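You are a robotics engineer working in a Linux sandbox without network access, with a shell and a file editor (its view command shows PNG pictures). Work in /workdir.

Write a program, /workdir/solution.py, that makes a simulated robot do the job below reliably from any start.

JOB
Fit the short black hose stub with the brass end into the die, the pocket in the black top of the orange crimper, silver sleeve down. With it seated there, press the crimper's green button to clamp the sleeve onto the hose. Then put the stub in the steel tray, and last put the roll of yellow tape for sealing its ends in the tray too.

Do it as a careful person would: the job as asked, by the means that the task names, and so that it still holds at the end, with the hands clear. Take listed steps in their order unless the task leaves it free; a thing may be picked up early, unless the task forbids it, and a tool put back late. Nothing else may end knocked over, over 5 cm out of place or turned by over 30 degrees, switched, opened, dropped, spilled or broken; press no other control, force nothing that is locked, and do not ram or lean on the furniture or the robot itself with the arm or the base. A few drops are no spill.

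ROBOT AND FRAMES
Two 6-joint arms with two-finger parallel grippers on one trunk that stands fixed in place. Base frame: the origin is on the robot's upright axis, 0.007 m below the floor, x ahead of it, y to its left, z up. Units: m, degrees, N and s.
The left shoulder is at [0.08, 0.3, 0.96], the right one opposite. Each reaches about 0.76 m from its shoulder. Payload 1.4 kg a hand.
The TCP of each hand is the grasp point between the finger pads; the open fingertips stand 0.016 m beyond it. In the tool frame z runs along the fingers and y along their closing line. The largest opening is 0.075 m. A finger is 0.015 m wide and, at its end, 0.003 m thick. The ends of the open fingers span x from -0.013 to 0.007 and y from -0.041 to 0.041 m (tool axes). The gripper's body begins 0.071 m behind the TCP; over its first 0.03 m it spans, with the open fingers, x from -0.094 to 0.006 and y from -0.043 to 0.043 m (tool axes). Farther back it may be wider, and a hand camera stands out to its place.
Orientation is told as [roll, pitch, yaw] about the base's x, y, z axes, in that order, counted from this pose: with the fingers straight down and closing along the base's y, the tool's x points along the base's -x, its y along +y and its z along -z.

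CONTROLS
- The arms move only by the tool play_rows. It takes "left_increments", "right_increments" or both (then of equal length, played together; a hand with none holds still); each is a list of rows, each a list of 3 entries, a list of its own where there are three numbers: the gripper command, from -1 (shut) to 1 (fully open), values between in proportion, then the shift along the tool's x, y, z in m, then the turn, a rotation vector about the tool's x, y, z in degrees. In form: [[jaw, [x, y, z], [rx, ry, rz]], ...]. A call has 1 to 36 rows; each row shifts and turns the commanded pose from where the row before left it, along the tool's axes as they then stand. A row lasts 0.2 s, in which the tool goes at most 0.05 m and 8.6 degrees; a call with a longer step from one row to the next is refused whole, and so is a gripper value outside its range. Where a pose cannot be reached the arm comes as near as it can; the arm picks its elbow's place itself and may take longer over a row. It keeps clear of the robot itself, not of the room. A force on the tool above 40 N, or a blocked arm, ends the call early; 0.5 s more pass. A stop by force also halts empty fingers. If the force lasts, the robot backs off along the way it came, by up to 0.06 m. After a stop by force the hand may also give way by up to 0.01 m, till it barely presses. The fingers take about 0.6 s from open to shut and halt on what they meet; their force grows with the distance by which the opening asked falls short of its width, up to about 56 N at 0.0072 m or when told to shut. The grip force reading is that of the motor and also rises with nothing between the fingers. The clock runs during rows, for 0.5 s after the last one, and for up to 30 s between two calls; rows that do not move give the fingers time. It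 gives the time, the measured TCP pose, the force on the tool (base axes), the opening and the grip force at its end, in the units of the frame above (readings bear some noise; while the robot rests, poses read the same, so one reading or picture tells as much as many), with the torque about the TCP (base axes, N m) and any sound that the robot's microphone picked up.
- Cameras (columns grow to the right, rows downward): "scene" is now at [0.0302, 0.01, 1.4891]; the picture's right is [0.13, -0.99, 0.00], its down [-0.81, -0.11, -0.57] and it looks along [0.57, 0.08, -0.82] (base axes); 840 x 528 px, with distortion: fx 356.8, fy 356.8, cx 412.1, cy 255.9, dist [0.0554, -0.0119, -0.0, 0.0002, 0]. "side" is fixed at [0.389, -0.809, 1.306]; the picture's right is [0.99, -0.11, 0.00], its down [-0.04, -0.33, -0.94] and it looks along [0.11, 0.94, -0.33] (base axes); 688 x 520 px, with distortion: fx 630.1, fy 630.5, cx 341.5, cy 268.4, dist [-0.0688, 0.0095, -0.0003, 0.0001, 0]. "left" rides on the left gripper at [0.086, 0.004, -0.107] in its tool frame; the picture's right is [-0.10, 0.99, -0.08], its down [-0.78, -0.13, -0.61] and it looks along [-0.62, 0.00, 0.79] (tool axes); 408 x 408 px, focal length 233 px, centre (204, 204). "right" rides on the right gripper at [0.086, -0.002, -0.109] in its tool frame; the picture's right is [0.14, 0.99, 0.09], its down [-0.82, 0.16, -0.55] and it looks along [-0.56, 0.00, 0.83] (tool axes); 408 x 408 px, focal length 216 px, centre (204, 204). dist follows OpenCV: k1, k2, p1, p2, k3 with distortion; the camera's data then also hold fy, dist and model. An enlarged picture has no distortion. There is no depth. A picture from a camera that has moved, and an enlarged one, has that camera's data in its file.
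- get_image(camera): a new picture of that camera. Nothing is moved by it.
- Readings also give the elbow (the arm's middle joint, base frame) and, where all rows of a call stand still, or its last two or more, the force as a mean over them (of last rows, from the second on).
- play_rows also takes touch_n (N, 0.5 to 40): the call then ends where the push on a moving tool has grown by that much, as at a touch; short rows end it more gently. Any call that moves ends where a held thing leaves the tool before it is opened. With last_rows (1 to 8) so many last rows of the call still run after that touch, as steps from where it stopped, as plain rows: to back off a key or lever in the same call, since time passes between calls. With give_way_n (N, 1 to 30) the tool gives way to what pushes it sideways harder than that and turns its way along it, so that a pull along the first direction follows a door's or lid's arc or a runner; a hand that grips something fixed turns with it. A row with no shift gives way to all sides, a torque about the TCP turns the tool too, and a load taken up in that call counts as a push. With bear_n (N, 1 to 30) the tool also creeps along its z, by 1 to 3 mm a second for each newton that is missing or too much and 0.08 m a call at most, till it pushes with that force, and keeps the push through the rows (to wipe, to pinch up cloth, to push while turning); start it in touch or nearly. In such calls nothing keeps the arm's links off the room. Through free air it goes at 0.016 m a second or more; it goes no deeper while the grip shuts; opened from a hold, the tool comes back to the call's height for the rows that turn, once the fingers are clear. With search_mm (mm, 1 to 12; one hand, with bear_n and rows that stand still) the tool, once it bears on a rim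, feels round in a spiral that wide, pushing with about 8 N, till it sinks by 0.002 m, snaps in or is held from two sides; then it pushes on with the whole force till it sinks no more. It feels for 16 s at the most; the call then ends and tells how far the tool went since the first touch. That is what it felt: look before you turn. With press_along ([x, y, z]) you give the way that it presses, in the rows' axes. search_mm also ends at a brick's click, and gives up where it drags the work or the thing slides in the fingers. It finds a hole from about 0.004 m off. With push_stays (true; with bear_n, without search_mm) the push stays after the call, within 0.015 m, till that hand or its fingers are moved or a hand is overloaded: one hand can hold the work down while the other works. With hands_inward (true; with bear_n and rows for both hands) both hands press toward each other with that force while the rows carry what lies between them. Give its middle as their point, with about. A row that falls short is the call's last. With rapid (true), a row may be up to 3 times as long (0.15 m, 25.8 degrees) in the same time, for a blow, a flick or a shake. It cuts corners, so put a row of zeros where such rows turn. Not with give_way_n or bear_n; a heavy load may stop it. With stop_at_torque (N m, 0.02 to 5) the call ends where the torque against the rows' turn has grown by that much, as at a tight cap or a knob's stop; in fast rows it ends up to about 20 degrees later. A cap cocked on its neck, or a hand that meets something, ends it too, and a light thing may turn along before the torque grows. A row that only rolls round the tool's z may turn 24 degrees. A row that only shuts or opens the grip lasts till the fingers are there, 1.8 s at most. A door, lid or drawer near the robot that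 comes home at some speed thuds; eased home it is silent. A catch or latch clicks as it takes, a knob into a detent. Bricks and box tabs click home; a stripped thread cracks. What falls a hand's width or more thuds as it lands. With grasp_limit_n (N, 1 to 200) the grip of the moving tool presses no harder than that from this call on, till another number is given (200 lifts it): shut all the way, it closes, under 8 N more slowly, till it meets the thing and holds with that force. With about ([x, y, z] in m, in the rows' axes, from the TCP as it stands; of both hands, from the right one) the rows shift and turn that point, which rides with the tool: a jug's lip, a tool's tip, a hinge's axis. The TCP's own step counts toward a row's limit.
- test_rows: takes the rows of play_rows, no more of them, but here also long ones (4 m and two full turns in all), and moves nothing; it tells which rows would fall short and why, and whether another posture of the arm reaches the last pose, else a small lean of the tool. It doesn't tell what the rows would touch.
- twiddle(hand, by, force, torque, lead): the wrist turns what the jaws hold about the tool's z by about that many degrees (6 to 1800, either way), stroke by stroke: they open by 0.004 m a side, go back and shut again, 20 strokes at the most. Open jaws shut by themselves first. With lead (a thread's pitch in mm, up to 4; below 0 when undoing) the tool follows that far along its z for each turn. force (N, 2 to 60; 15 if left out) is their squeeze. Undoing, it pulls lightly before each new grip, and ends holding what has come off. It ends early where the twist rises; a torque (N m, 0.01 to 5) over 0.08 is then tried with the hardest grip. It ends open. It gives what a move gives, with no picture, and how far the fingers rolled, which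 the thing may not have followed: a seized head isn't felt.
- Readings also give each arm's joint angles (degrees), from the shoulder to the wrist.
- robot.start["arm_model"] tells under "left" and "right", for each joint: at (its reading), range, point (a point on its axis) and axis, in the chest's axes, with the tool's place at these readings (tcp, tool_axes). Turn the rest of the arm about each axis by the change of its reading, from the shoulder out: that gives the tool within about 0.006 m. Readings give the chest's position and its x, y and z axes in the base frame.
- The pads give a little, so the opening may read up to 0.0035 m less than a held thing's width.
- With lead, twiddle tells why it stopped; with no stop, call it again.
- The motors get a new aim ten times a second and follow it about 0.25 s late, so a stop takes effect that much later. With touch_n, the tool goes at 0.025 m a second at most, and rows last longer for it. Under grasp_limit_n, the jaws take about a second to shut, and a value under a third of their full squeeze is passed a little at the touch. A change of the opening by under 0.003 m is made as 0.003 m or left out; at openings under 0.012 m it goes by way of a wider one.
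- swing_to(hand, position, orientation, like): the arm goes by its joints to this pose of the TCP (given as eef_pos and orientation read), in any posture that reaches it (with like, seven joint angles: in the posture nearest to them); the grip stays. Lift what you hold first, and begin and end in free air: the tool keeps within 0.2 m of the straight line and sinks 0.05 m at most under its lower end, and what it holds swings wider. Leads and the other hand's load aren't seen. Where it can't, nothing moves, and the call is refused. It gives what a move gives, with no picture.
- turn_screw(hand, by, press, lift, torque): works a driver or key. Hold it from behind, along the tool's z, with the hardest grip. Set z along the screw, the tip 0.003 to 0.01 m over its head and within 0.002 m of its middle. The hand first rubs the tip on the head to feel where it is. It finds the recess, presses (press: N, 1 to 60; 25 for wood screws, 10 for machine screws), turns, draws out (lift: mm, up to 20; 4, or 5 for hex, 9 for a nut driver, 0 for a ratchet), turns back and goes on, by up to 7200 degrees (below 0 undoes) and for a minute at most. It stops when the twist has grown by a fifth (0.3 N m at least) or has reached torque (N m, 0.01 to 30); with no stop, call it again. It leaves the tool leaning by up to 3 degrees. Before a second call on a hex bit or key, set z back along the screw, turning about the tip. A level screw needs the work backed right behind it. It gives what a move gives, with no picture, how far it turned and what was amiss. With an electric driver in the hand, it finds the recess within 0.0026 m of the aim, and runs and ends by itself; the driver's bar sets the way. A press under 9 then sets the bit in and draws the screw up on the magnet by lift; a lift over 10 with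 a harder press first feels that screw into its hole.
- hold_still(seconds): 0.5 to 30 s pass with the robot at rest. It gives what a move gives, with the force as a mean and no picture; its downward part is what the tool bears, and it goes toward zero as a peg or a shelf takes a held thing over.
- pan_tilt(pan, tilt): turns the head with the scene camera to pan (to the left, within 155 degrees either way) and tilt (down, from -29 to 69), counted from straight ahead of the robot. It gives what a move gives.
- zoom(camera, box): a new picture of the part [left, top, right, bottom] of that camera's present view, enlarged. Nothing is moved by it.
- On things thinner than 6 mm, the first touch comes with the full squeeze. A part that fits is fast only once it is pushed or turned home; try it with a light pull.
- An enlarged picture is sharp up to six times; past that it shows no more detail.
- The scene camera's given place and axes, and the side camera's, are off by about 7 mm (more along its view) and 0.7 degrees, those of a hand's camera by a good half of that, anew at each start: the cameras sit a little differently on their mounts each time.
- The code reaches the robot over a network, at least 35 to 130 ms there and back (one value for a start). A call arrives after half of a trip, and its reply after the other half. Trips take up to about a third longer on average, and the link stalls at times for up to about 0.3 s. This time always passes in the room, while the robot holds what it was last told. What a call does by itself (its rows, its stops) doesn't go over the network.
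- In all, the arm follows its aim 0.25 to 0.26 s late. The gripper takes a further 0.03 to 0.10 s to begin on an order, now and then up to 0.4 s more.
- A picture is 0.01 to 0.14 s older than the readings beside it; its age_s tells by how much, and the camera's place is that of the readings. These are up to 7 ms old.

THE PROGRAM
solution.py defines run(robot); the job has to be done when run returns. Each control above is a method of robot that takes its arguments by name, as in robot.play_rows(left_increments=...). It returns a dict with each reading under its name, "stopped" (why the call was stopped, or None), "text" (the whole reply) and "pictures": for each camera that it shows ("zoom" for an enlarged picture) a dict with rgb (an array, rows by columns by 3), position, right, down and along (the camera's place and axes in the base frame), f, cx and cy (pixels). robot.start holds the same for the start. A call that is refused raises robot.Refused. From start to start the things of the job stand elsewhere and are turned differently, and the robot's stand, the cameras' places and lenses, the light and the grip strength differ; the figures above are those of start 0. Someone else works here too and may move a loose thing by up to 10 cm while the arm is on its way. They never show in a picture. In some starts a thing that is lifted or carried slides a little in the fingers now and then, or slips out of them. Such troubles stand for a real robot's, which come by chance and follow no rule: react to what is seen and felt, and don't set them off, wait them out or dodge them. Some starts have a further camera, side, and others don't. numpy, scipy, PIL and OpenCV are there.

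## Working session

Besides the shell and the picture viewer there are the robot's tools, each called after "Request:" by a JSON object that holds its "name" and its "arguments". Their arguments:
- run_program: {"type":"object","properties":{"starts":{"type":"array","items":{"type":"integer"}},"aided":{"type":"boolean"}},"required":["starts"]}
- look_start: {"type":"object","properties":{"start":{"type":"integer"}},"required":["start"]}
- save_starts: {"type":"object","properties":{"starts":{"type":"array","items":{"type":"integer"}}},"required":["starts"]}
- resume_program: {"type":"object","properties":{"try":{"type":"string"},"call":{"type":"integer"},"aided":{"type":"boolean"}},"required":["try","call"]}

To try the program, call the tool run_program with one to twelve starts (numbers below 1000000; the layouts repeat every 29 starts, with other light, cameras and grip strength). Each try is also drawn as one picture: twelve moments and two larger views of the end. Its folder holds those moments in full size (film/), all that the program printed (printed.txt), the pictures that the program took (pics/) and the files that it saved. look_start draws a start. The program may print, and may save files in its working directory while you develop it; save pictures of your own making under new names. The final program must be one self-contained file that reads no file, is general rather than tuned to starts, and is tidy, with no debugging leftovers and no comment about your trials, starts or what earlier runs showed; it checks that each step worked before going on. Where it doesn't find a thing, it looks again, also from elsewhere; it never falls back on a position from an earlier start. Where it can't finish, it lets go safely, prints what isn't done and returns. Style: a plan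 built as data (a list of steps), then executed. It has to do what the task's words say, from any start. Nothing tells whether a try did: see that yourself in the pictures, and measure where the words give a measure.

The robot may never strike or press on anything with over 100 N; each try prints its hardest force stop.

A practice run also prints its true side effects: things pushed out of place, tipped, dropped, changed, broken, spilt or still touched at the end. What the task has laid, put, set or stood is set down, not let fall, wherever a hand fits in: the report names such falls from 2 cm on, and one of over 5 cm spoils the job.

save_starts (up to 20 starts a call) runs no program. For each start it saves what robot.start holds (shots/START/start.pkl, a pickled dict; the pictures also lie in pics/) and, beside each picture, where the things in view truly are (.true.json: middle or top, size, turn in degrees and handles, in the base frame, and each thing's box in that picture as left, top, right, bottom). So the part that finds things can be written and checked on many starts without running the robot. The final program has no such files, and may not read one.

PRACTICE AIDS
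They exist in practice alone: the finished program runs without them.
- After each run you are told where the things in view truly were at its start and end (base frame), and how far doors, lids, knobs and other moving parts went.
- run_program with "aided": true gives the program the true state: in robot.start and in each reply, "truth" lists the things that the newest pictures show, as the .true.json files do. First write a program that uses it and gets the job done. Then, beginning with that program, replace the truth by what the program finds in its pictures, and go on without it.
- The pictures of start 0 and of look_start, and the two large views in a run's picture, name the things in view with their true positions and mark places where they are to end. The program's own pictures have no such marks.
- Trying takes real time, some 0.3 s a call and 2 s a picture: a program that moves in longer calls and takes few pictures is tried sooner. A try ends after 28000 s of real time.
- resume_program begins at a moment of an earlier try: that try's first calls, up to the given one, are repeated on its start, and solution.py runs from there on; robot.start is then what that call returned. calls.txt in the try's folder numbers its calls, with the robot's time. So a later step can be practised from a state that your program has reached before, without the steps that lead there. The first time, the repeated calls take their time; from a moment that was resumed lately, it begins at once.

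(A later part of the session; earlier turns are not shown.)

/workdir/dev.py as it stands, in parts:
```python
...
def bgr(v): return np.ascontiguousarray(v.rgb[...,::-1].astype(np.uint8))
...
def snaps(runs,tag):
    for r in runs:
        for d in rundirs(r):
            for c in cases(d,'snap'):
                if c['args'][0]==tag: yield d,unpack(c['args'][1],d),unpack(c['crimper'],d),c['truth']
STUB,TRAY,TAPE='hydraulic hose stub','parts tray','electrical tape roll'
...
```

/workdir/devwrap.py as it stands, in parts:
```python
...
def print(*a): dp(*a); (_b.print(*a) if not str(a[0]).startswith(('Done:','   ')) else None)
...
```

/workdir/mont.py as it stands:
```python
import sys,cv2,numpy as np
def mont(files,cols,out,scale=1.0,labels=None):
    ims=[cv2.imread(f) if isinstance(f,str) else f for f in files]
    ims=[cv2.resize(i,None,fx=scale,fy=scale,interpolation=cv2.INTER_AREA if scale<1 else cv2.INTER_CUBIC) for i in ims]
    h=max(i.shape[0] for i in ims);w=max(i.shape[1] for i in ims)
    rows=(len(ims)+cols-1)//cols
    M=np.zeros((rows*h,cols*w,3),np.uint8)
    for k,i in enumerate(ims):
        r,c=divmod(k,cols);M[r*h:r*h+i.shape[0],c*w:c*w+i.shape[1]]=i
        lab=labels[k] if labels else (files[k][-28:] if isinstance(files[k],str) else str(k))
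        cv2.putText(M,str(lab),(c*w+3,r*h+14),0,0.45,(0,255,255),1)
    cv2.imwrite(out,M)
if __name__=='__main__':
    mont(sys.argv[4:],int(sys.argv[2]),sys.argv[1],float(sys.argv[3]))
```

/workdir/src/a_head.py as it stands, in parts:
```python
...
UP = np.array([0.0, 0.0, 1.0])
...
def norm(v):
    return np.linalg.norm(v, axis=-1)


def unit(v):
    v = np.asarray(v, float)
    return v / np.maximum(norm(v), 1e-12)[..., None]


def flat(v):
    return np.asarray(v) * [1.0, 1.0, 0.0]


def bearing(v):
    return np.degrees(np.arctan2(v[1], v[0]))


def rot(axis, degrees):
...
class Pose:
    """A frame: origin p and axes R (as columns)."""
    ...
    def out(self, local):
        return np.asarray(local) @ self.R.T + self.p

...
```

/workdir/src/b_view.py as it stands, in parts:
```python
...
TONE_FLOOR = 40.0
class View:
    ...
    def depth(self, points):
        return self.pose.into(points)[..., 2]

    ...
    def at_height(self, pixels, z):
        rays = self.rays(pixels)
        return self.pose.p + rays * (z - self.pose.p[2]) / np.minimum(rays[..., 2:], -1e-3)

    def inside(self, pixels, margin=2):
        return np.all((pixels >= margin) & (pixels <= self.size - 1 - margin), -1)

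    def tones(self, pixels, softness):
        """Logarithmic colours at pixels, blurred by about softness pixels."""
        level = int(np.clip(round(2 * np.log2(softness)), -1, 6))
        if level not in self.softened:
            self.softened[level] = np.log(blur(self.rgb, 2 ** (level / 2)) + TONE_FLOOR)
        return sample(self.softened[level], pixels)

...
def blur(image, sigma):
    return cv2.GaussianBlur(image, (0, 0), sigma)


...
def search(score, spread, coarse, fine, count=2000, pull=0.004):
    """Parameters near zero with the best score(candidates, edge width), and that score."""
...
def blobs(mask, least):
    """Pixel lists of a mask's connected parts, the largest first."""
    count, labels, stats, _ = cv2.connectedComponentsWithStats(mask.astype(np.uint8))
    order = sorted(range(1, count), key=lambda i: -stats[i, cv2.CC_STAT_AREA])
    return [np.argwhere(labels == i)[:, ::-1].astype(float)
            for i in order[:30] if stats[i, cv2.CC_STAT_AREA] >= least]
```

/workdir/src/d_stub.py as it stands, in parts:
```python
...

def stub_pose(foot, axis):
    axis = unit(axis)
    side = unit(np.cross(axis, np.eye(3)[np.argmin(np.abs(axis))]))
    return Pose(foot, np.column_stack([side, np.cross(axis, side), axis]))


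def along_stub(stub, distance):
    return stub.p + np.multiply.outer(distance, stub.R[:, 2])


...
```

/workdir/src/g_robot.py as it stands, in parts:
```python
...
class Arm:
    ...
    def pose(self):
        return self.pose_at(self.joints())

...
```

View /workdir/v/a.png

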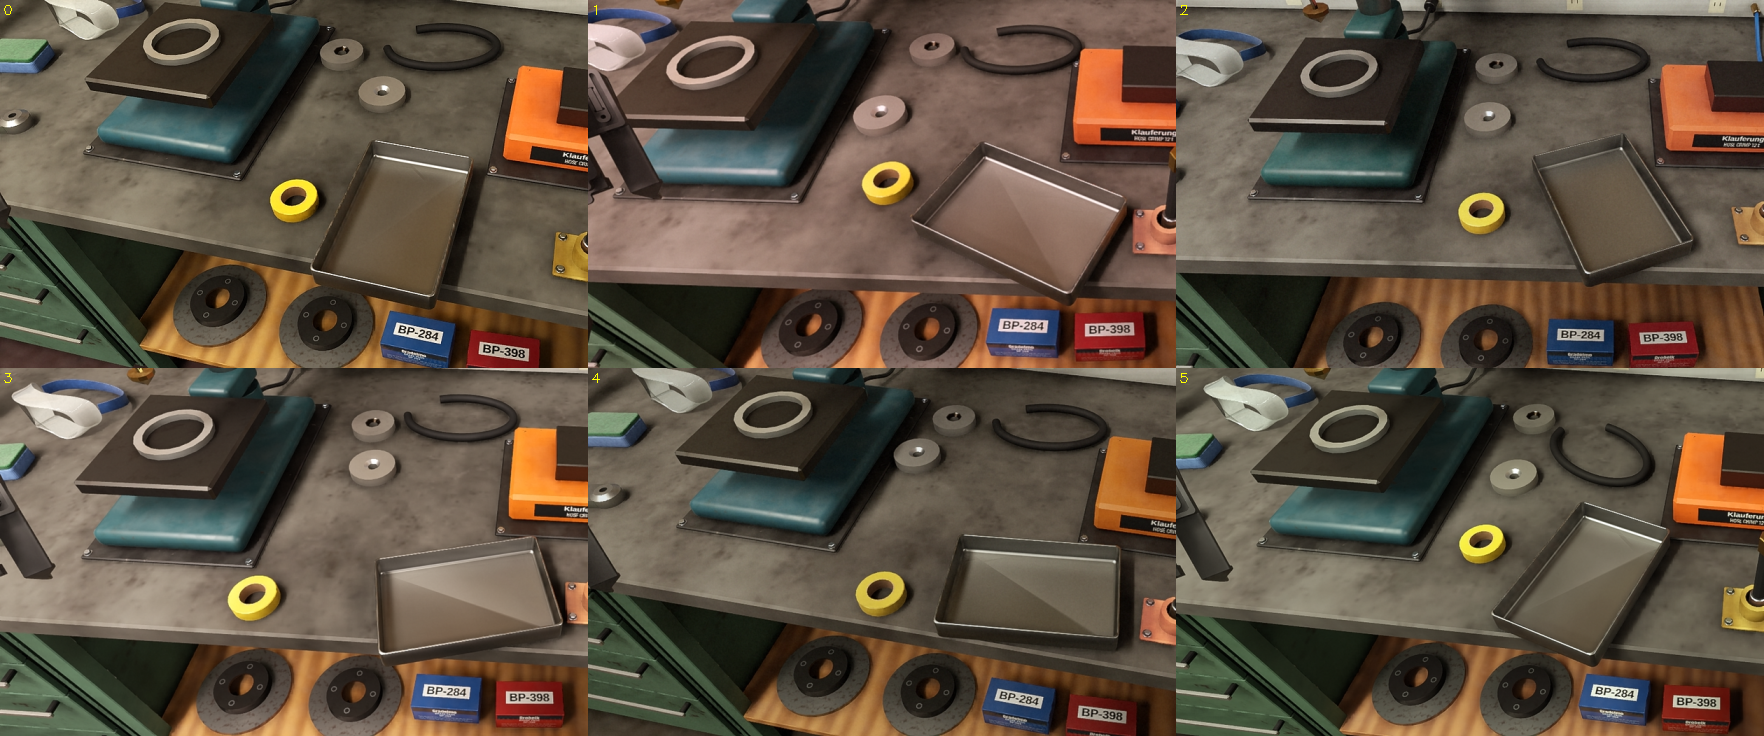

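Request:
{"name": "run_program", "arguments": {"starts": [10,11,12,13,14,15,16,17,18], "aided": true}}

```text
start 10: the program ran to its end; ended at 52 s after 34 calls; force stops 0; side effects: none; picture: runs/010_start10/film.png
truly, at the start (base frame, m): hydraulic hose stub middle [0.549, -0.117, 0.969], turned -84.0 degrees; crimp button middle [0.672, -0.28, 0.924], slid to -0.0 (shut 0.0, open 0.004); parts tray middle [0.56, 0.088, 0.905], turned -82.0 degrees; electrical tape roll middle [0.672, 0.335, 0.897], turned 131.0 degrees; crimper jaw middle [0.777, -0.225, 0.967], slid to 0.0 (shut 0.0, open 0.018); rusty brake rotor middle [0.629, -0.659, 0.906], turned 33.0 degrees
truly, at the end (base frame, m): hydraulic hose stub middle [0.549, -0.117, 0.969], turned -84.0 degrees; crimp button middle [0.672, -0.28, 0.924], slid to -0.0 (shut 0.0, open 0.004); parts tray middle [0.56, 0.088, 0.905], turned -82.0 degrees; electrical tape roll middle [0.672, 0.335, 0.897], turned 131.0 degrees; wheel spacer middle [0.882, 0.269, 0.896], turned 141.0 degrees; drill chuck middle [0.787, 0.512, 1.18], turned to 0.0 degrees (shut 0.0, open 360.0); wheel spacer middle [0.994, 0.306, 0.896], turned 123.0 degrees; drill quill middle [0.787, 0.512, 1.303], slid to -0.0 (shut 0.0, open 0.085); heater hose middle [0.993, 0.107, 0.896]
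truly, parts that move: crimp button slides from 0 (shut) to 4 (open) mm: -0 at the start, -0 to -0 on the way, -0 at the end; crimper jaw slides from 0 (shut) to 18 (open) mm: 0 at the start, 0 to 0 on the way, 0 at the end; drill chuck turns from 0 (shut) to 360 (open) degrees: 0 at the start, 0 to 0 on the way, 0 at the end; drill quill slides from 0 (shut) to 85 (open) mm: -0 at the start, -0 to -0 on the way, -0 at the end
left [-0.5 -0.   0.   1.2  2.2 -1.6] [ 1.8 -9.   9.2]
right [ 0.6 -0.   0.5  2.1 -0.4  1.7] [ 11.5 -12.9  12.2]
pitch 40
calls 34 time 51.1

start 11: the program ran to its end; ended at 47 s after 32 calls; force stops 0; side effects: none; picture: runs/010_start11/film.png
truly, at the start (base frame, m): hydraulic hose stub middle [0.424, -0.011, 0.962], turned -74.0 degrees; crimper die top [0.663, -0.047, 0.941], turned -86.0 degrees; crimp button middle [0.571, -0.154, 0.917], slid to -0.0 (shut 0.0, open 0.004); parts tray middle [0.459, 0.246, 0.899], turned -3.0 degrees; electrical tape roll middle [0.363, 0.478, 0.891], turned -151.0 degrees; rusty brake rotor middle [0.575, -0.481, 0.899], turned 138.0 degrees; drill chuck middle [0.556, 0.647, 1.173], turned to 0.0 degrees (shut 0.0, open 360.0); wheel spacer middle [0.604, 0.421, 0.889], turned 64.0 degrees; crimper jaw middle [0.666, -0.082, 0.96], slid to 0.0 (shut 0.0, open 0.018)
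truly, at the end (base frame, m): hydraulic hose stub middle [0.424, -0.011, 0.962], turned -74.0 degrees; crimper die top [0.663, -0.047, 0.941], turned -86.0 degrees; crimp button middle [0.571, -0.154, 0.917], slid to -0.0 (shut 0.0, open 0.004); parts tray middle [0.459, 0.246, 0.899], turned -3.0 degrees; electrical tape roll middle [0.363, 0.478, 0.891], turned -151.0 degrees; wheel spacer middle [0.604, 0.421, 0.889], turned 64.0 degrees; drill chuck middle [0.556, 0.647, 1.173], turned to 0.0 degrees (shut 0.0, open 360.0); rusty brake rotor middle [0.575, -0.481, 0.899], turned 138.0 degrees; drill quill middle [0.556, 0.647, 1.296], slid to -0.0 (shut 0.0, open 0.085); wheel spacer middle [0.771, 0.474, 0.889], turned 108.0 degrees
truly, parts that move: crimp button slides from 0 (shut) to 4 (open) mm: -0 at the start, -0 to -0 on the way, -0 at the end; drill chuck turns from 0 (shut) to 360 (open) degrees: 0 at the start, 0 to 0 on the way, 0 at the end; crimper jaw slides from 0 (shut) to 18 (open) mm: 0 at the start, 0 to 0 on the way, 0 at the end; drill quill slides from 0 (shut) to 85 (open) mm: -0 at the start, -0 to -0 on the way, -0 at the end
left [-0.1 -0.3  0.1  1.2 -0.4  0. ] [ 6.5 12.3 -5.8]
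right [ 0.9  0.3  0.4  0.  -0.1  1.2] [5.3 4.7 5.2]
pitch 10
calls 32 time 47.1

start 12: the program ran to its end; ended at 45 s after 31 calls; force stops 0; side effects: none; picture: runs/010_start12/film.png
truly, at the start (base frame, m): hydraulic hose stub middle [0.466, -0.06, 0.969], turned -95.0 degrees; crimp button middle [0.588, -0.229, 0.924], slid to -0.0 (shut 0.0, open 0.004); parts tray middle [0.526, 0.207, 0.906], turned 165.0 degrees; electrical tape roll middle [0.581, 0.385, 0.898], turned -24.0 degrees; rusty brake rotor middle [0.514, -0.635, 0.906], turned 130.0 degrees; crimper jaw middle [0.693, -0.173, 0.967], slid to 0.0 (shut 0.0, open 0.018); wheel spacer middle [0.74, 0.31, 0.896], turned 36.0 degrees
truly, at the end (base frame, m): hydraulic hose stub middle [0.466, -0.06, 0.969], turned -95.0 degrees; crimp button middle [0.588, -0.229, 0.924], slid to -0.0 (shut 0.0, open 0.004); parts tray middle [0.526, 0.207, 0.906], turned 165.0 degrees; electrical tape roll middle [0.581, 0.385, 0.898], turned -24.0 degrees; wheel spacer middle [0.74, 0.31, 0.896], turned 36.0 degrees; drill chuck middle [0.706, 0.564, 1.18], turned to 0.0 degrees (shut 0.0, open 360.0); wheel spacer middle [0.857, 0.37, 0.896], turned 54.0 degrees; rusty brake rotor middle [0.514, -0.635, 0.906], turned 130.0 degrees; drill quill middle [0.706, 0.564, 1.304], slid to -0.0 (shut 0.0, open 0.085); heater hose middle [0.86, 0.152, 0.896]; drill press switch middle [0.644, 0.57, 1.358], turned to 0.0 degrees (shut 0.0, open 90.0)
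truly, parts that move: crimp button slides from 0 (shut) to 4 (open) mm: -0 at the start, -0 to -0 on the way, -0 at the end; crimper jaw slides from 0 (shut) to 18 (open) mm: 0 at the start, 0 to 0 on the way, 0 at the end; drill chuck turns from 0 (shut) to 360 (open) degrees: 0 at the start, 0 to 0 on the way, 0 at the end; drill press switch turns from 0 (shut) to 90 (open) degrees: 0 at the start, 0 to 0 on the way, 0 at the end; drill quill slides from 0 (shut) to 85 (open) mm: -0 at the start, -0 to -0 on the way, -0 at the end; drill feed lever turns from 0 (shut) to 85 (open) degrees: -0 at the start, -0 to -0 on the way, -0 at the end
left [-0.7 -0.2  0.   5.1  2.1 -0.1] [16.1  3.1 -3.3]
right [0.7 0.3 0.3 1.  0.6 1.7] [ 1.4 -4.   8.5]
pitch 25
calls 31 time 45.0

start 13: the program ran to its end; ended at 48 s after 34 calls; force stops 0; side effects: none; picture: runs/010_start13/film.png
truly, at the start (base frame, m): hydraulic hose stub middle [0.493, -0.034, 0.954], turned -78.0 degrees; crimper die top [0.739, -0.067, 0.933], turned -84.0 degrees; crimp button middle [0.65, -0.177, 0.909], slid to -0.0 (shut 0.0, open 0.004); parts tray middle [0.508, 0.185, 0.891], turned 94.0 degrees; electrical tape roll middle [0.456, 0.39, 0.883], turned 11.0 degrees; rusty brake rotor middle [0.608, -0.546, 0.891], turned 54.0 degrees; wheel spacer middle [0.702, 0.388, 0.881], turned 109.0 degrees; crimper jaw middle [0.742, -0.101, 0.952], slid to 0.0 (shut 0.0, open 0.018)
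truly, at the end (base frame, m): hydraulic hose stub middle [0.493, -0.034, 0.954], turned -78.0 degrees; crimp button middle [0.65, -0.177, 0.909], slid to -0.0 (shut 0.0, open 0.004); parts tray middle [0.508, 0.185, 0.891], turned 94.0 degrees; electrical tape roll middle [0.456, 0.39, 0.883], turned 11.0 degrees; wheel spacer middle [0.702, 0.388, 0.881], turned 109.0 degrees; drill chuck middle [0.605, 0.623, 1.165], turned to 0.0 degrees (shut 0.0, open 360.0); wheel spacer middle [0.849, 0.431, 0.881], turned 78.0 degrees; drill quill middle [0.605, 0.623, 1.288], slid to -0.0 (shut 0.0, open 0.085); heater hose middle [0.845, 0.251, 0.881]; rusty brake rotor middle [0.608, -0.546, 0.891], turned 54.0 degrees; drill press switch middle [0.543, 0.616, 1.343], turned to 0.0 degrees (shut 0.0, open 90.0)
truly, parts that move: crimp button slides from 0 (shut) to 4 (open) mm: -0 at the start, -0 to -0 on the way, -0 at the end; crimper jaw slides from 0 (shut) to 18 (open) mm: 0 at the start, 0 to 0 on the way, 0 at the end; drill chuck turns from 0 (shut) to 360 (open) degrees: 0 at the start, 0 to 0 on the way, 0 at the end; drill press switch turns from 0 (shut) to 90 (open) degrees: 0 at the start, 0 to 0 on the way, 0 at the end; drill quill slides from 0 (shut) to 85 (open) mm: -0 at the start, -0 to -0 on the way, -0 at the end; drill feed lever turns from 0 (shut) to 85 (open) degrees: -0 at the start, -0 to -0 on the way, -0 at the end
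left [-0.7  0.3  0.5  2.4  0.2 -1.1] [23.9  0.2  6.4]
right [ 0.2  0.   0.4 -4.1 -0.5 -1. ] [-5.4 -2.7 13.8]
pitch 10
calls 34 time 47.2

start 14: the program ran to its end; ended at 49 s after 34 calls; force stops 0; side effects: none; picture: runs/010_start14/film.png
truly, at the start (base frame, m): hydraulic hose stub middle [0.485, -0.098, 0.963], turned -97.0 degrees; crimp button middle [0.617, -0.262, 0.918], slid to -0.0 (shut 0.0, open 0.004); parts tray middle [0.522, 0.094, 0.899], turned 80.0 degrees; electrical tape roll middle [0.464, 0.308, 0.891], turned -130.0 degrees; wheel spacer middle [0.754, 0.355, 0.89], turned 138.0 degrees; crimper jaw middle [0.719, -0.201, 0.961], slid to 0.0 (shut 0.0, open 0.018); rusty brake rotor middle [0.517, -0.691, 0.9], turned 127.0 degrees
truly, at the end (base frame, m): hydraulic hose stub middle [0.485, -0.098, 0.963], turned -97.0 degrees; crimp button middle [0.617, -0.262, 0.918], slid to -0.0 (shut 0.0, open 0.004); parts tray middle [0.522, 0.094, 0.899], turned 80.0 degrees; electrical tape roll middle [0.464, 0.308, 0.891], turned -130.0 degrees; wheel spacer middle [0.754, 0.355, 0.89], turned 138.0 degrees; drill chuck middle [0.693, 0.535, 1.173], turned to 0.0 degrees (shut 0.0, open 360.0); rusty brake rotor middle [0.517, -0.691, 0.9], turned 127.0 degrees; heater hose middle [0.838, 0.136, 0.89]
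truly, parts that move: crimp button slides from 0 (shut) to 4 (open) mm: -0 at the start, -0 to -0 on the way, -0 at the end; crimper jaw slides from 0 (shut) to 18 (open) mm: 0 at the start, 0 to 0 on the way, 0 at the end; drill press switch turns from 0 (shut) to 90 (open) degrees: -0 at the start, -0 to -0 on the way, -0 at the end; drill chuck turns from 0 (shut) to 360 (open) degrees: 0 at the start, 0 to 0 on the way, 0 at the end; drill quill slides from 0 (shut) to 85 (open) mm: -0 at the start, -0 to -0 on the way, -0 at the end; drill feed lever turns from 0 (shut) to 85 (open) degrees: -0 at the start, -0 to -0 on the way, -0 at the end
left [-0.4 -0.1 -0.2 -2.4  0.8 -0.7] [-16.2  -8.   -2.1]
right [-0.  -0.1  0.3  3.2  1.4 -0.8] [  8.  -10.5  -2.8]
pitch 10
calls 34 time 48.8

start 15: the program ran to its end; ended at 48 s after 33 calls; force stops 0; side effects: none; picture: runs/010_start15/film.png
truly, at the start (base frame, m): hydraulic hose stub middle [0.473, -0.106, 0.959], turned -103.0 degrees; crimp button middle [0.599, -0.271, 0.914], slid to -0.0 (shut 0.0, open 0.004); parts tray middle [0.518, 0.093, 0.895], turned 77.0 degrees; electrical tape roll middle [0.523, 0.336, 0.887], turned 68.0 degrees; wheel spacer middle [0.745, 0.262, 0.886], turned 68.0 degrees; crimper jaw middle [0.703, -0.213, 0.957], slid to 0.0 (shut 0.0, open 0.018); rusty brake rotor middle [0.514, -0.7, 0.896], turned 124.0 degrees
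truly, at the end (base frame, m): hydraulic hose stub middle [0.473, -0.106, 0.959], turned -103.0 degrees; crimp button middle [0.599, -0.271, 0.914], slid to -0.0 (shut 0.0, open 0.004); parts tray middle [0.518, 0.093, 0.895], turned 77.0 degrees; electrical tape roll middle [0.523, 0.336, 0.887], turned 68.0 degrees; wheel spacer middle [0.745, 0.262, 0.886], turned 68.0 degrees; drill chuck middle [0.699, 0.524, 1.17], turned to 0.0 degrees (shut 0.0, open 360.0); wheel spacer middle [0.864, 0.312, 0.886], turned 59.0 degrees; rusty brake rotor middle [0.514, -0.7, 0.896], turned 124.0 degrees; drill quill middle [0.699, 0.524, 1.293], slid to -0.0 (shut 0.0, open 0.085); drill press switch middle [0.637, 0.528, 1.348], turned to -0.0 degrees (shut 0.0, open 90.0)
truly, parts that move: crimp button slides from 0 (shut) to 4 (open) mm: -0 at the start, -0 to -0 on the way, -0 at the end; crimper jaw slides from 0 (shut) to 18 (open) mm: 0 at the start, 0 to 0 on the way, 0 at the end; drill press switch turns from 0 (shut) to 90 (open) degrees: -0 at the start, -0 to -0 on the way, -0 at the end; drill chuck turns from 0 (shut) to 360 (open) degrees: 0 at the start, 0 to 0 on the way, 0 at the end; drill quill slides from 0 (shut) to 85 (open) mm: -0 at the start, -0 to -0 on the way, -0 at the end; drill feed lever turns from 0 (shut) to 85 (open) degrees: -0 at the start, -0 to -0 on the way, -0 at the end
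left [-0.6 -0.1 -0.1 -1.2  1.4 -1.7] [-7.3 -2.2 -0.7]
right [ 0.3 -0.2  0.1  1.6 -1.3 -2.8] [ 6.6  2.2 -3. ]
pitch 15
calls 33 time 47.4

start 16: the program ran to its end; ended at 52 s after 38 calls; force stops 0; side effects: none; picture: runs/010_start16/film.png
truly, at the start (base frame, m): hydraulic hose stub middle [0.477, -0.027, 0.961], turned -93.0 degrees; crimp button middle [0.608, -0.189, 0.916], slid to -0.0 (shut 0.0, open 0.004); parts tray middle [0.526, 0.209, 0.898], turned 0.0 degrees; electrical tape roll middle [0.479, 0.359, 0.89], turned -139.0 degrees; rusty brake rotor middle [0.561, -0.509, 0.898], turned 53.0 degrees; wheel spacer middle [0.709, 0.336, 0.888], turned 115.0 degrees; crimper jaw middle [0.711, -0.128, 0.959], slid to 0.0 (shut 0.0, open 0.018)
truly, at the end (base frame, m): hydraulic hose stub middle [0.477, -0.027, 0.961], turned -93.0 degrees; crimp button middle [0.608, -0.189, 0.916], slid to -0.0 (shut 0.0, open 0.004); parts tray middle [0.526, 0.209, 0.898], turned 0.0 degrees; electrical tape roll middle [0.479, 0.359, 0.89], turned -139.0 degrees; wheel spacer middle [0.709, 0.336, 0.888], turned 115.0 degrees; drill chuck middle [0.686, 0.608, 1.172], turned to 0.0 degrees (shut 0.0, open 360.0); rusty brake rotor middle [0.561, -0.509, 0.898], turned 53.0 degrees; wheel spacer middle [0.861, 0.422, 0.888], turned 142.0 degrees; heater hose middle [0.88, 0.225, 0.888]
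truly, parts that move: crimp button slides from 0 (shut) to 4 (open) mm: -0 at the start, -0 to -0 on the way, -0 at the end; crimper jaw slides from 0 (shut) to 18 (open) mm: 0 at the start, 0 to 0 on the way, 0 at the end; drill chuck turns from 0 (shut) to 360 (open) degrees: 0 at the start, 0 to 0 on the way, 0 at the end; drill quill slides from 0 (shut) to 85 (open) mm: -0 at the start, -0 to -0 on the way, -0 at the end
left [-1.3 -0.1  0.  -2.   2.9  5.6] [-4.3 -8.7 -0.8]
right [0.3 0.1 0.5 2.9 0.2 0.7] [15.4 -6.9  3.9]
pitch 10
calls 38 time 52.1

start 17: the program ran to its end; ended at 52 s after 36 calls; force stops 0; side effects: none; picture: runs/010_start17/film.png
truly, at the start (base frame, m): hydraulic hose stub middle [0.43, -0.107, 0.97], turned -87.0 degrees; crimp button middle [0.563, -0.273, 0.925], slid to -0.0 (shut 0.0, open 0.004); parts tray middle [0.484, 0.087, 0.906], turned 85.0 degrees; electrical tape roll middle [0.434, 0.341, 0.898], turned -168.0 degrees; wheel spacer middle [0.656, 0.317, 0.897], turned 142.0 degrees; crimper jaw middle [0.666, -0.213, 0.968], slid to 0.0 (shut 0.0, open 0.018); rusty brake rotor middle [0.513, -0.631, 0.907], turned 74.0 degrees
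truly, at the end (base frame, m): hydraulic hose stub middle [0.43, -0.107, 0.97], turned -87.0 degrees; crimper die top [0.668, -0.179, 0.949], turned -93.0 degrees; crimp button middle [0.563, -0.273, 0.925], slid to -0.0 (shut 0.0, open 0.004); parts tray middle [0.484, 0.087, 0.906], turned 85.0 degrees; electrical tape roll middle [0.434, 0.341, 0.898], turned -168.0 degrees; wheel spacer middle [0.656, 0.317, 0.897], turned 142.0 degrees; drill chuck middle [0.649, 0.524, 1.181], turned to 0.0 degrees (shut 0.0, open 360.0); rusty brake rotor middle [0.513, -0.631, 0.907], turned 74.0 degrees; wheel spacer middle [0.821, 0.316, 0.897], turned 140.0 degrees; drill quill middle [0.649, 0.524, 1.304], slid to -0.0 (shut 0.0, open 0.085)
truly, parts that move: crimp button slides from 0 (shut) to 4 (open) mm: -0 at the start, -0 to -0 on the way, -0 at the end; crimper jaw slides from 0 (shut) to 18 (open) mm: 0 at the start, 0 to 0 on the way, 0 at the end; drill chuck turns from 0 (shut) to 360 (open) degrees: 0 at the start, 0 to 0 on the way, 0 at the end; drill quill slides from 0 (shut) to 85 (open) mm: -0 at the start, -0 to -0 on the way, -0 at the end; drill feed lever turns from 0 (shut) to 85 (open) degrees: -0 at the start, -0 to -0 on the way, -0 at the end
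left [-0.6 -0.1  0.  -0.1  1.5 -2.6] [-0.6 -1.6 -9. ]
right [ 1.   0.1  0.4  2.1 -0.5  2.1] [ 10.8 -10.4  -1.3]
pitch 10
calls 36 time 51.3

start 18: the program ran to its end; ended at 47 s after 32 calls; force stops 0; side effects: none; picture: runs/010_start18/film.png
truly, at the start (base frame, m): hydraulic hose stub middle [0.441, 0.012, 0.969], turned -84.0 degrees; crimper die top [0.683, -0.03, 0.948], turned -86.0 degrees; crimp button middle [0.59, -0.136, 0.924], slid to -0.0 (shut 0.0, open 0.004); parts tray middle [0.422, 0.196, 0.905], turned 85.0 degrees; electrical tape roll middle [0.442, 0.396, 0.897], turned -19.0 degrees; rusty brake rotor middle [0.605, -0.526, 0.906], turned 58.0 degrees; wheel spacer middle [0.624, 0.434, 0.896], turned 113.0 degrees; drill chuck middle [0.578, 0.665, 1.18], turned to 0.0 degrees (shut 0.0, open 360.0)
truly, at the end (base frame, m): hydraulic hose stub middle [0.441, 0.012, 0.969], turned -84.0 degrees; crimp button middle [0.59, -0.136, 0.924], slid to -0.0 (shut 0.0, open 0.004); parts tray middle [0.422, 0.196, 0.905], turned 85.0 degrees; electrical tape roll middle [0.442, 0.396, 0.897], turned -19.0 degrees; wheel spacer middle [0.624, 0.434, 0.896], turned 113.0 degrees; wheel spacer middle [0.766, 0.477, 0.896], turned 57.0 degrees; drill chuck middle [0.578, 0.665, 1.18], turned to 0.0 degrees (shut 0.0, open 360.0); heater hose middle [0.783, 0.278, 0.896]; rusty brake rotor middle [0.605, -0.526, 0.906], turned 58.0 degrees; drill quill middle [0.578, 0.665, 1.303], slid to -0.0 (shut 0.0, open 0.085)
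truly, parts that move: crimp button slides from 0 (shut) to 4 (open) mm: -0 at the start, -0 to -0 on the way, -0 at the end; drill chuck turns from 0 (shut) to 360 (open) degrees: 0 at the start, 0 to 0 on the way, 0 at the end; drill press switch turns from 0 (shut) to 90 (open) degrees: 0 at the start, 0 to 0 on the way, 0 at the end; drill quill slides from 0 (shut) to 85 (open) mm: -0 at the start, -0 to -0 on the way, -0 at the end; crimper jaw slides from 0 (shut) to 18 (open) mm: 0 at the start, 0 to 0 on the way, 0 at the end; drill feed lever turns from 0 (shut) to 85 (open) degrees: -0 at the start, -0 to -0 on the way, -0 at the end
left [-0.7  0.1  0.4  0.9  1.8 -4.2] [ 18.4  -4.8 -13.1]
right [ 0.1  0.   0.5  0.7  0.4 -3. ] [14.7 -2.7 -9.4]
pitch 10
calls 32 time 46.6
```

```bash
cd /workdir && python3 - <<'EOF'
exec(open('/workdir/dev.py').read())
A=[]
for tag in('tray','hover','hand'):
    L=[bgr(v) for d,v,c,t in snaps([10],tag)]
    for i in(0,1,2,6):
        im=L[i]
        if im.shape[1]>500: im=cv2.resize(im[:,156:684],(408,408),interpolation=cv2.INTER_AREA)
        A.append(im)
mont(A,4,'v/a.png',1)
EOF
```

```text
(no output)
```

View /workdir/v/a.png

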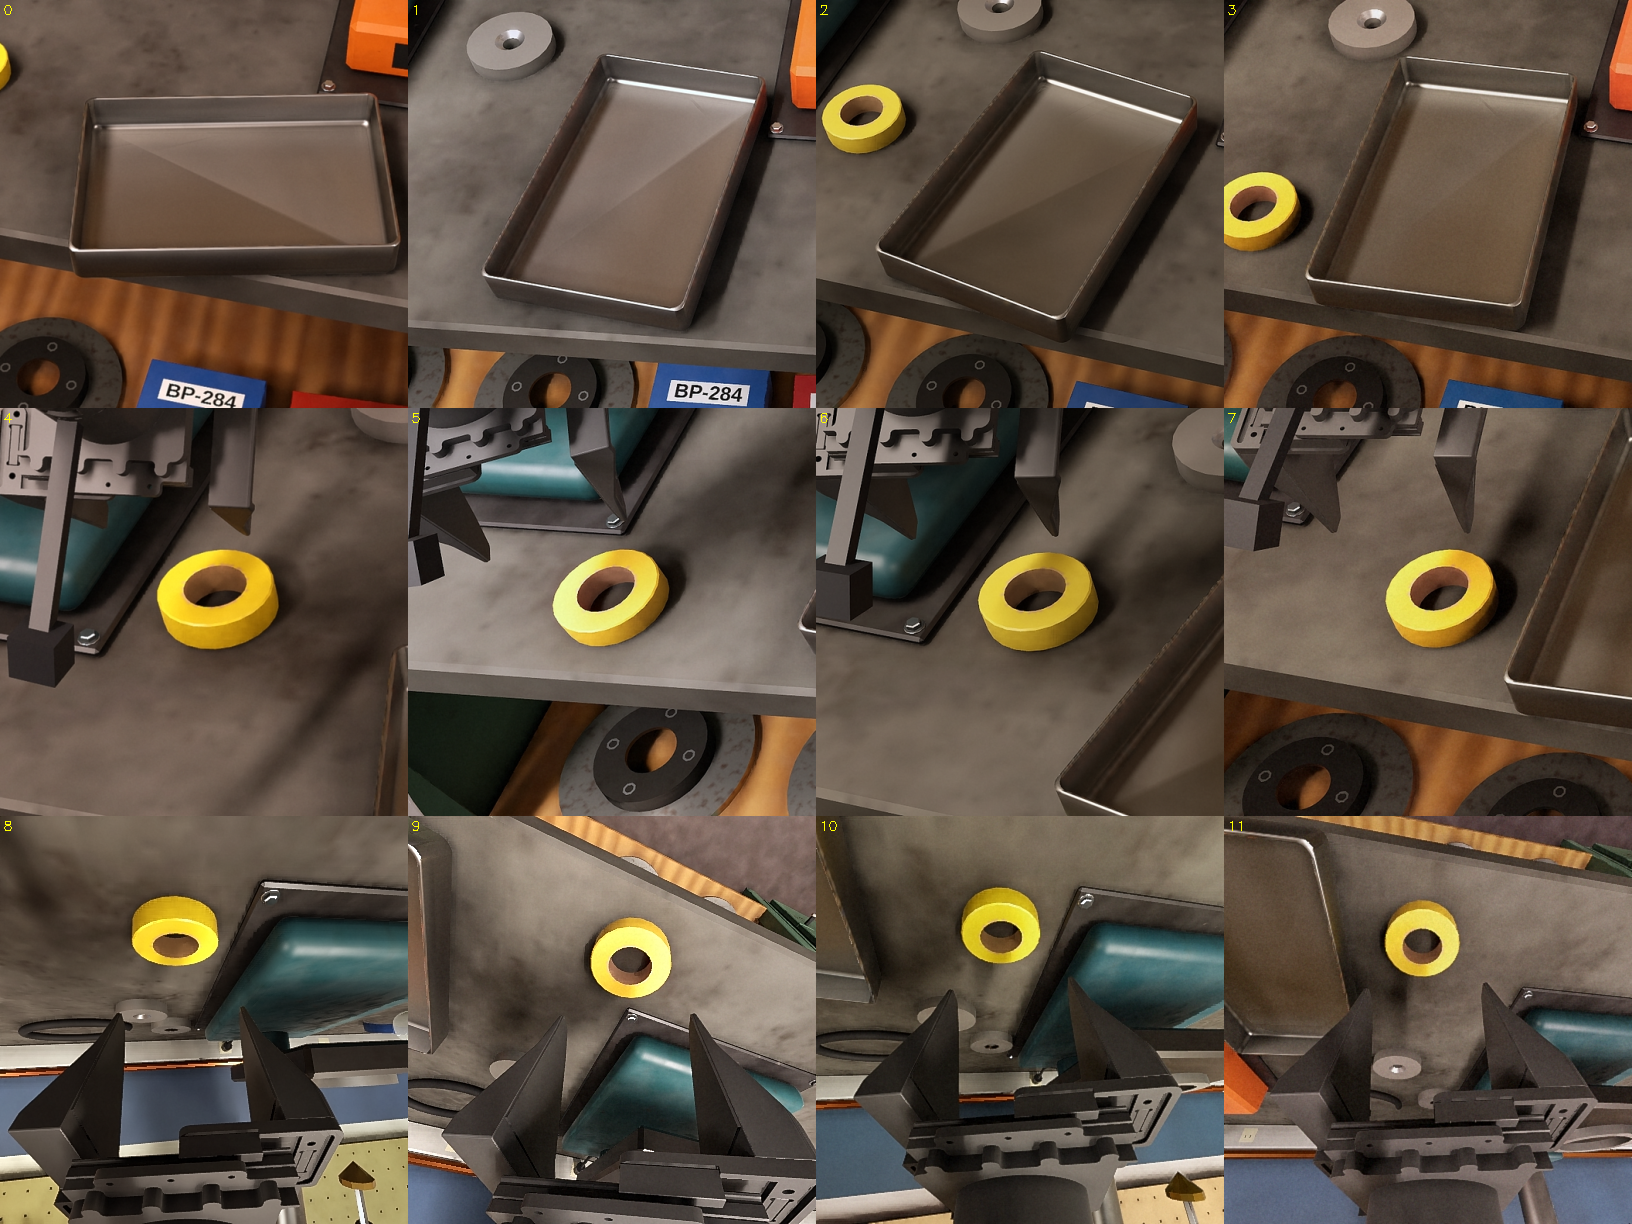

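```bash
cd /workdir && cat > src/e_things.py <<'EOF'


# ------------------------------------------------------------- tray and tape
# Their frames: origin in the middle of the underside, z up.

TRAY_HALF = np.array([0.120, 0.080])
TRAY_RIM = 0.035
TRAY_FLOOR = 0.003
TAPE_RADIUS, TAPE_BORE, TAPE_HEIGHT = 0.033, 0.019, 0.019


def square(middle, half):
    return middle + half * np.array([[-1, -1, 0], [1, -1, 0], [1, 1, 0], [-1, 1, 0]])


def find_tray(view, middle, span):
    """The tray's pose within span of a point on the bench, by its straight edges, and its score."""
    cell = 0.002
    half = int((span + norm(TRAY_HALF)) / cell)
    tone = np.log(blur(view.rgb, 0.7).mean(-1) + TONE_FLOOR)
    best, best_score = None, 0.0
    for yaw in range(0, 90, 2):
        frame = Pose(middle, rot("z", yaw))
        edges = np.zeros((2, 2 * half + 1, 2 * half + 1), np.float32)
        for height, weight, slack in ((TRAY_RIM, 0.65, 3), (TRAY_FLOOR, 0.35, 5)):
            corners = view.pixels(frame.out(square(UP * height, half * cell)))
            cells = square(np.full(3, half), half)[:, 1::-1]
            warp = cv2.getPerspectiveTransform(np.float32(corners), np.float32(cells))
            plan = cv2.warpPerspective(tone, warp, edges.shape[1:], borderMode=cv2.BORDER_REPLICATE)
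            for axis in (0, 1):
                slope = np.abs(ndimage.uniform_filter1d(np.gradient(plan, axis=axis), 15, 1 - axis))
                slope = np.maximum(slope - 0.006, 0)
                edges[axis] += weight * ndimage.uniform_filter1d(slope / (slope + 0.03), slack, axis)
        for quarter, size in ((0, TRAY_HALF), (90, TRAY_HALF[::-1])):
            reach = ((size - 0.001) / cell).astype(int)
            score = 1.0
            for axis in (0, 1):
                side = ndimage.uniform_filter1d(edges[axis], 2 * reach[1 - axis] - 9, 1 - axis) + 0.05
                score = score * np.roll(side, reach[axis], axis) * np.roll(side, -reach[axis], axis)
            border = half - int(span / cell)
            score = score[border:-border, border:-border]
            if score.max() > best_score:
                place = (np.array(np.unravel_index(score.argmax(), score.shape)) + border - half) * cell
                best, best_score = frame @ Pose([*place, 0], rot("z", quarter)), score.max()
    return best, best_score ** 0.25 - 0.05


def yellowness(rgb):
    r, g, b = np.moveaxis(rgb, -1, 0)
    return (np.clip((np.minimum(r, g) - b - 20) / 60, 0, 1)
            * np.clip((g / (r + 1) - 0.55) / 0.1, 0, 1) * np.clip((1.25 - g / (r + 1)) / 0.1, 0, 1))


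def tape_score(view, bases, axes, width):
    """How well rolls with these bases and axes match a picture, from 0 to 1."""
    eye = view.pose.p - bases
    near = unit(eye - axes * (eye * axes).sum(1)[:, None])[:, None]
    bases, axes = bases[:, None], axes[:, None]
    angles = np.radians(np.arange(7.5, 360, 15))[:, None]
    outward = near * np.cos(angles) + np.cross(axes, near) * np.sin(angles)
    reach = max(width * view.f / max(np.median(view.depth(bases)), 0.03), 1.2)

    def border(points, leaving):
        pixels = view.pixels(points)
        step = unit(view.pixels(points + 1e-4 * leaving) - pixels) * reach
        inner, outer = (np.exp(view.tones(pixels + way * step, reach / 2.5)) - TONE_FLOOR for way in (-1, 1))
        chroma = [rgb[..., 1] - rgb[..., 2] for rgb in (inner, outer)]
        fall = np.clip(1 - chroma[1] / np.maximum(chroma[0], 1), 0, 1)
        return (yellowness(inner) * fall * view.inside(pixels)).mean(1)

    outline = bases + outward * TAPE_RADIUS + axes * TAPE_HEIGHT * (np.cos(angles) < 0)
    return 0.6 * border(outline, outward) + 0.4 * border(bases + outward * TAPE_BORE + axes * TAPE_HEIGHT, -outward)


def fit_tape(views, guess, shift, lean):
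    """The roll's pose near a guess (shift: along base x, y, z), and its score in each view."""
    def place(x):
        return guess.p + x[:, :3], unit(guess.R[:, 2] + np.radians(x[:, 3:]) @ guess.R[:, :2].T)

    def score(x, width):
        return sum(tape_score(view, *place(x), width) for view in views)

    best, _ = search(score, np.r_[shift * np.ones(3), lean, lean], 0.005, 0.0006, count=800)
    bases, axes = place(best[None])
    return axis_pose(bases[0], axes[0]), [tape_score(view, bases, axes, 0.002)[0] for view in views]


def find_tape(view, bench):
    """The best match of the roll among the yellow patches of a picture, and its score."""
    best, best_score = None, 0.0
    for blob in blobs(yellowness(blur(view.rgb, 0.8)) > 0.7, 30):
        middle = view.at_height(blob.mean(0), bench + 0.7 * TAPE_HEIGHT)
        area = len(blob) * (view.depth(middle) / view.f) ** 2
        if 0.0005 < area < 0.008 and norm(flat(middle)) < 1.1:
            guess = Pose([middle[0], middle[1], bench], np.eye(3))
            tape, (score,) = fit_tape([view], guess, [0.01, 0.01, 0.0005], 1.0)
            if score > best_score:
                best, best_score = tape, score
    return best, best_score
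EOF
python3 - <<'EOF'
import re
s=open('/workdir/src/d_stub.py').read()
f=s[s.index('def stub_pose'):s.index('def along_stub')]
s=s.replace(f,'').replace('stub_pose','axis_pose')
open('/workdir/src/d_stub.py','w').write(s)
a=open('/workdir/src/a_head.py').read().rstrip('\n')
a+='''


def axis_pose(origin, axis):
    """A frame of a round thing, with z along its axis."""
    axis = unit(axis)
    side = unit(np.cross(axis, np.eye(3)[np.argmin(np.abs(axis))]))
    return Pose(origin, np.column_stack([side, np.cross(axis, side), axis]))
'''
open('/workdir/src/a_head.py','w').write(a)
EOF
for f in src/*.py; do python3 - $f <<'EOF'
import sys
f=sys.argv[1];s=open(f).read().strip('\n')+'\n'
open(f,'w').write(s if 'a_head' in f else '\n\n'+s)
EOF
done
cat > t9.py <<'EOF'
exec(open('/workdir/dev.py').read())
for tag in('whole','area','tray'):
  print(tag)
  for d,v,c,t in snaps([8,9,10],tag):
    t0=time.time()
    if tag=='tray': P,s=find_tray(v,np.r_[t[TRAY][0][:2],c.p[2]]+[.02,.01,0],.11)
    else: P,s=find_tray(v,c.out([-.15,.35,0]),.3)
    t1=time.time();Q,q=find_tape(v,c.p[2])
    print(d[-8:],'tray %.2f'%s,((P.p+[0,0,.0175]-t[TRAY][0])*1e3).round(0),round((bearing(P.R[:,0])-t[TRAY][1]['yaw']+90)%180-90,1),'%.1fs'%(t1-t0),'| tape %.2f'%q,Q and ((Q.p+[0,0,.0095]-t[TAPE][0])*1e3).round(1),'%.1fs'%(time.time()-t1))
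EOF
python3 t9.py
```

```text
whole
8_start0 tray 0.71 [-6. -1.  0.] 1.0 0.4s | tape 0.62 [-0.8  1.9  0.5] 0.1s
8_start1 tray 0.68 [-4. -0.  0.] 1.0 0.4s | tape 0.52 [2.4 2.3 0.4] 0.1s
8_start2 tray 0.64 [-4. -1.  0.] 1.0 0.4s | tape 0.60 [-0.1  1.4  0.5] 0.1s
8_start3 tray 0.65 [-4. -2. -1.] 0.0 0.4s | tape 0.56 [ 0.5  1.1 -0.5] 0.2s
8_start5 tray 0.69 [-4. -3.  0.] 0.0 0.4s | tape 0.53 [-0.6  0.6  0.6] 0.1s
8_start6 tray 0.69 [-3. -1. -1.] 0.0 0.4s | tape 0.58 [ 2.2  2.8 -0.5] 0.1s
9_start4 tray 0.70 [-3. -4. -1.] 2.0 0.4s | tape 0.52 [-2.   1.1 -0.5] 0.1s
_start10 tray 0.62 [-6. -1.  0.] 2.0 0.4s | tape 0.60 [-1.2  2.   0.5] 0.1s
_start11 tray 0.72 [-5. -1. -1.] 1.0 0.4s | tape 0.48 [-2.8  2.  -0.5] 0.2s
_start12 tray 0.69 [-6. -1. -1.] 1.0 0.4s | tape 0.57 [-2.   1.5 -0.5] 0.1s
_start13 tray 0.69 [-6. -3. -1.] 0.0 0.4s | tape 0.54 [-2.2  0.8 -0.5] 0.1s
_start14 tray 0.73 [ 1. -3.  0.] 0.0 0.3s | tape 0.59 [0.2 1.3 0.5] 0.1s
_start15 tray 0.68 [-3. -2.  0.] 1.0 0.4s | tape 0.63 [-0.2  1.8  0.4] 0.2s
_start16 tray 0.68 [-4. -1. -1.] 0.0 0.4s | tape 0.53 [ 0.1  1.9 -0.5] 0.1s
_start17 tray 0.69 [-5. -2.  0.] 1.0 0.4s | tape 0.58 [-1.2  1.   0.5] 0.1s
_start18 tray 0.69 [-2. -0.  0.] -1.0 0.4s | tape 0.52 [1.  1.7 0.5] 0.0s
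area
8_start0 tray 0.72 [-4. -1.  0.] 1.0 0.4s | tape 0.75 [-1.1  1.3  0.5] 0.1s
8_start1 tray 0.72 [-2. -1.  0.] 1.0 0.4s | tape 0.68 [2.  1.6 0.5] 0.1s
8_start2 tray 0.67 [-4. -1.  0.] 1.0 0.4s | tape 0.74 [-0.5  0.8  0.6] 0.1s
8_start3 tray 0.71 [-3.  0. -1.] 0.0 0.4s | tape 0.71 [ 0.3  0.7 -0.6] 0.1s
8_start5 tray 0.72 [-2. -1.  0.] 0.0 0.4s | tape 0.68 [-1.2  0.4  0.3] 0.1s
8_start6 tray 0.71 [-1. -1. -1.] 0.0 0.4s | tape 0.72 [ 1.8  1.8 -0.5] 0.1s
9_start4 tray 0.72 [-2. -3. -1.] 0.0 0.4s | tape 0.64 [-2.3  0.1 -0.6] 0.1s
_start10 tray 0.69 [-4. -0.  0.] 2.0 0.4s | tape 0.76 [-1.1  1.7  0.6] 0.1s
_start11 tray 0.71 [-3. -1. -1.] 1.0 0.4s | tape 0.69 [-2.7  1.7 -0.6] 0.1s
_start12 tray 0.69 [-4. -2. -1.] 1.0 0.4s | tape 0.71 [-2.4  0.8 -0.6] 0.1s
_start13 tray 0.73 [-4. -3. -1.] 0.0 0.4s | tape 0.68 [-2.6 -0.  -0.5] 0.1s
_start14 tray 0.76 [-3. -2.  0.] 0.0 0.4s | tape 0.74 [-0.3  0.5  0.5] 0.1s
_start15 tray 0.68 [-4. -4.  0.] 1.0 0.4s | tape 0.78 [-0.3  1.   0.4] 0.1s
_start16 tray 0.69 [-2. -1. -1.] 0.0 0.4s | tape 0.65 [-0.5  0.8 -0.6] 0.1s
_start17 tray 0.73 [-3. -2.  0.] 1.0 0.4s | tape 0.75 [-1.5  0.9  0.5] 0.2s
_start18 tray 0.71 [-0. -1.  0.] -1.0 0.4s | tape 0.65 [0.7 1.5 0.3] 0.1s
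tray
8_start0 tray 0.71 [-3. -2.  0.] 1.0 0.1s | tape 0.75 [-0.9  1.1  0.4] 0.2s
8_start1 tray 0.70 [-1. -2.  0.] 1.0 0.2s | tape 0.73 [1.9 1.4 0.5] 0.1s
8_start2 tray 0.65 [-4. -0.  0.] -1.0 0.2s | tape 0.79 [-0.5  0.5  0.3] 0.1s
8_start3 tray 0.72 [-2. -1. -1.] 0.0 0.2s | tape 0.43 [ 0.2  0.9 -0.4] 0.2s
8_start5 tray 0.71 [-2. -1.  0.] 0.0 0.2s | tape 0.70 [-1.3  0.4  0.2] 0.1s
8_start6 tray 0.72 [ 0. -1. -1.] 0.0 0.2s | tape 0.79 [ 2.1  1.7 -0.6] 0.1s
9_start4 tray 0.72 [-2. -3. -1.] 0.0 0.2s | tape 0.70 [-2.1  0.  -0.5] 0.1s
_start10 tray 0.70 [-3. -1.  0.] 0.0 0.2s | tape 0.83 [-1.2  1.5  0.5] 0.1s
_start11 tray 0.70 [-4. -1. -1.] 1.0 0.2s | tape 0.63 [-2.7  1.6 -0.5] 0.1s
_start12 tray 0.70 [-4. -3. -1.] 1.0 0.2s | tape 0.76 [-2.4  0.9 -0.8] 0.1s
_start13 tray 0.72 [-3. -4. -1.] 0.0 0.1s | tape 0.73 [-2.6 -0.3 -0.7] 0.1s
_start14 tray 0.76 [-2. -2.  0.] 0.0 0.2s | tape 0.78 [-0.4  0.2  0.4] 0.1s
_start15 tray 0.69 [-3. -3.  0.] 1.0 0.2s | tape 0.80 [-0.3  1.   0.4] 0.1s
_start16 tray 0.70 [-2. -2. -1.] 0.0 0.1s | tape 0.68 [-0.6  0.8 -0.7] 0.1s
_start17 tray 0.72 [-3. -2.  0.] 1.0 0.1s | tape 0.71 [-1.6  0.6  0.5] 0.1s
_start18 tray 0.68 [-1.  0.  0.] -1.0 0.1s | tape 0.68 [0.7 1.4 0.4] 0.1s
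```

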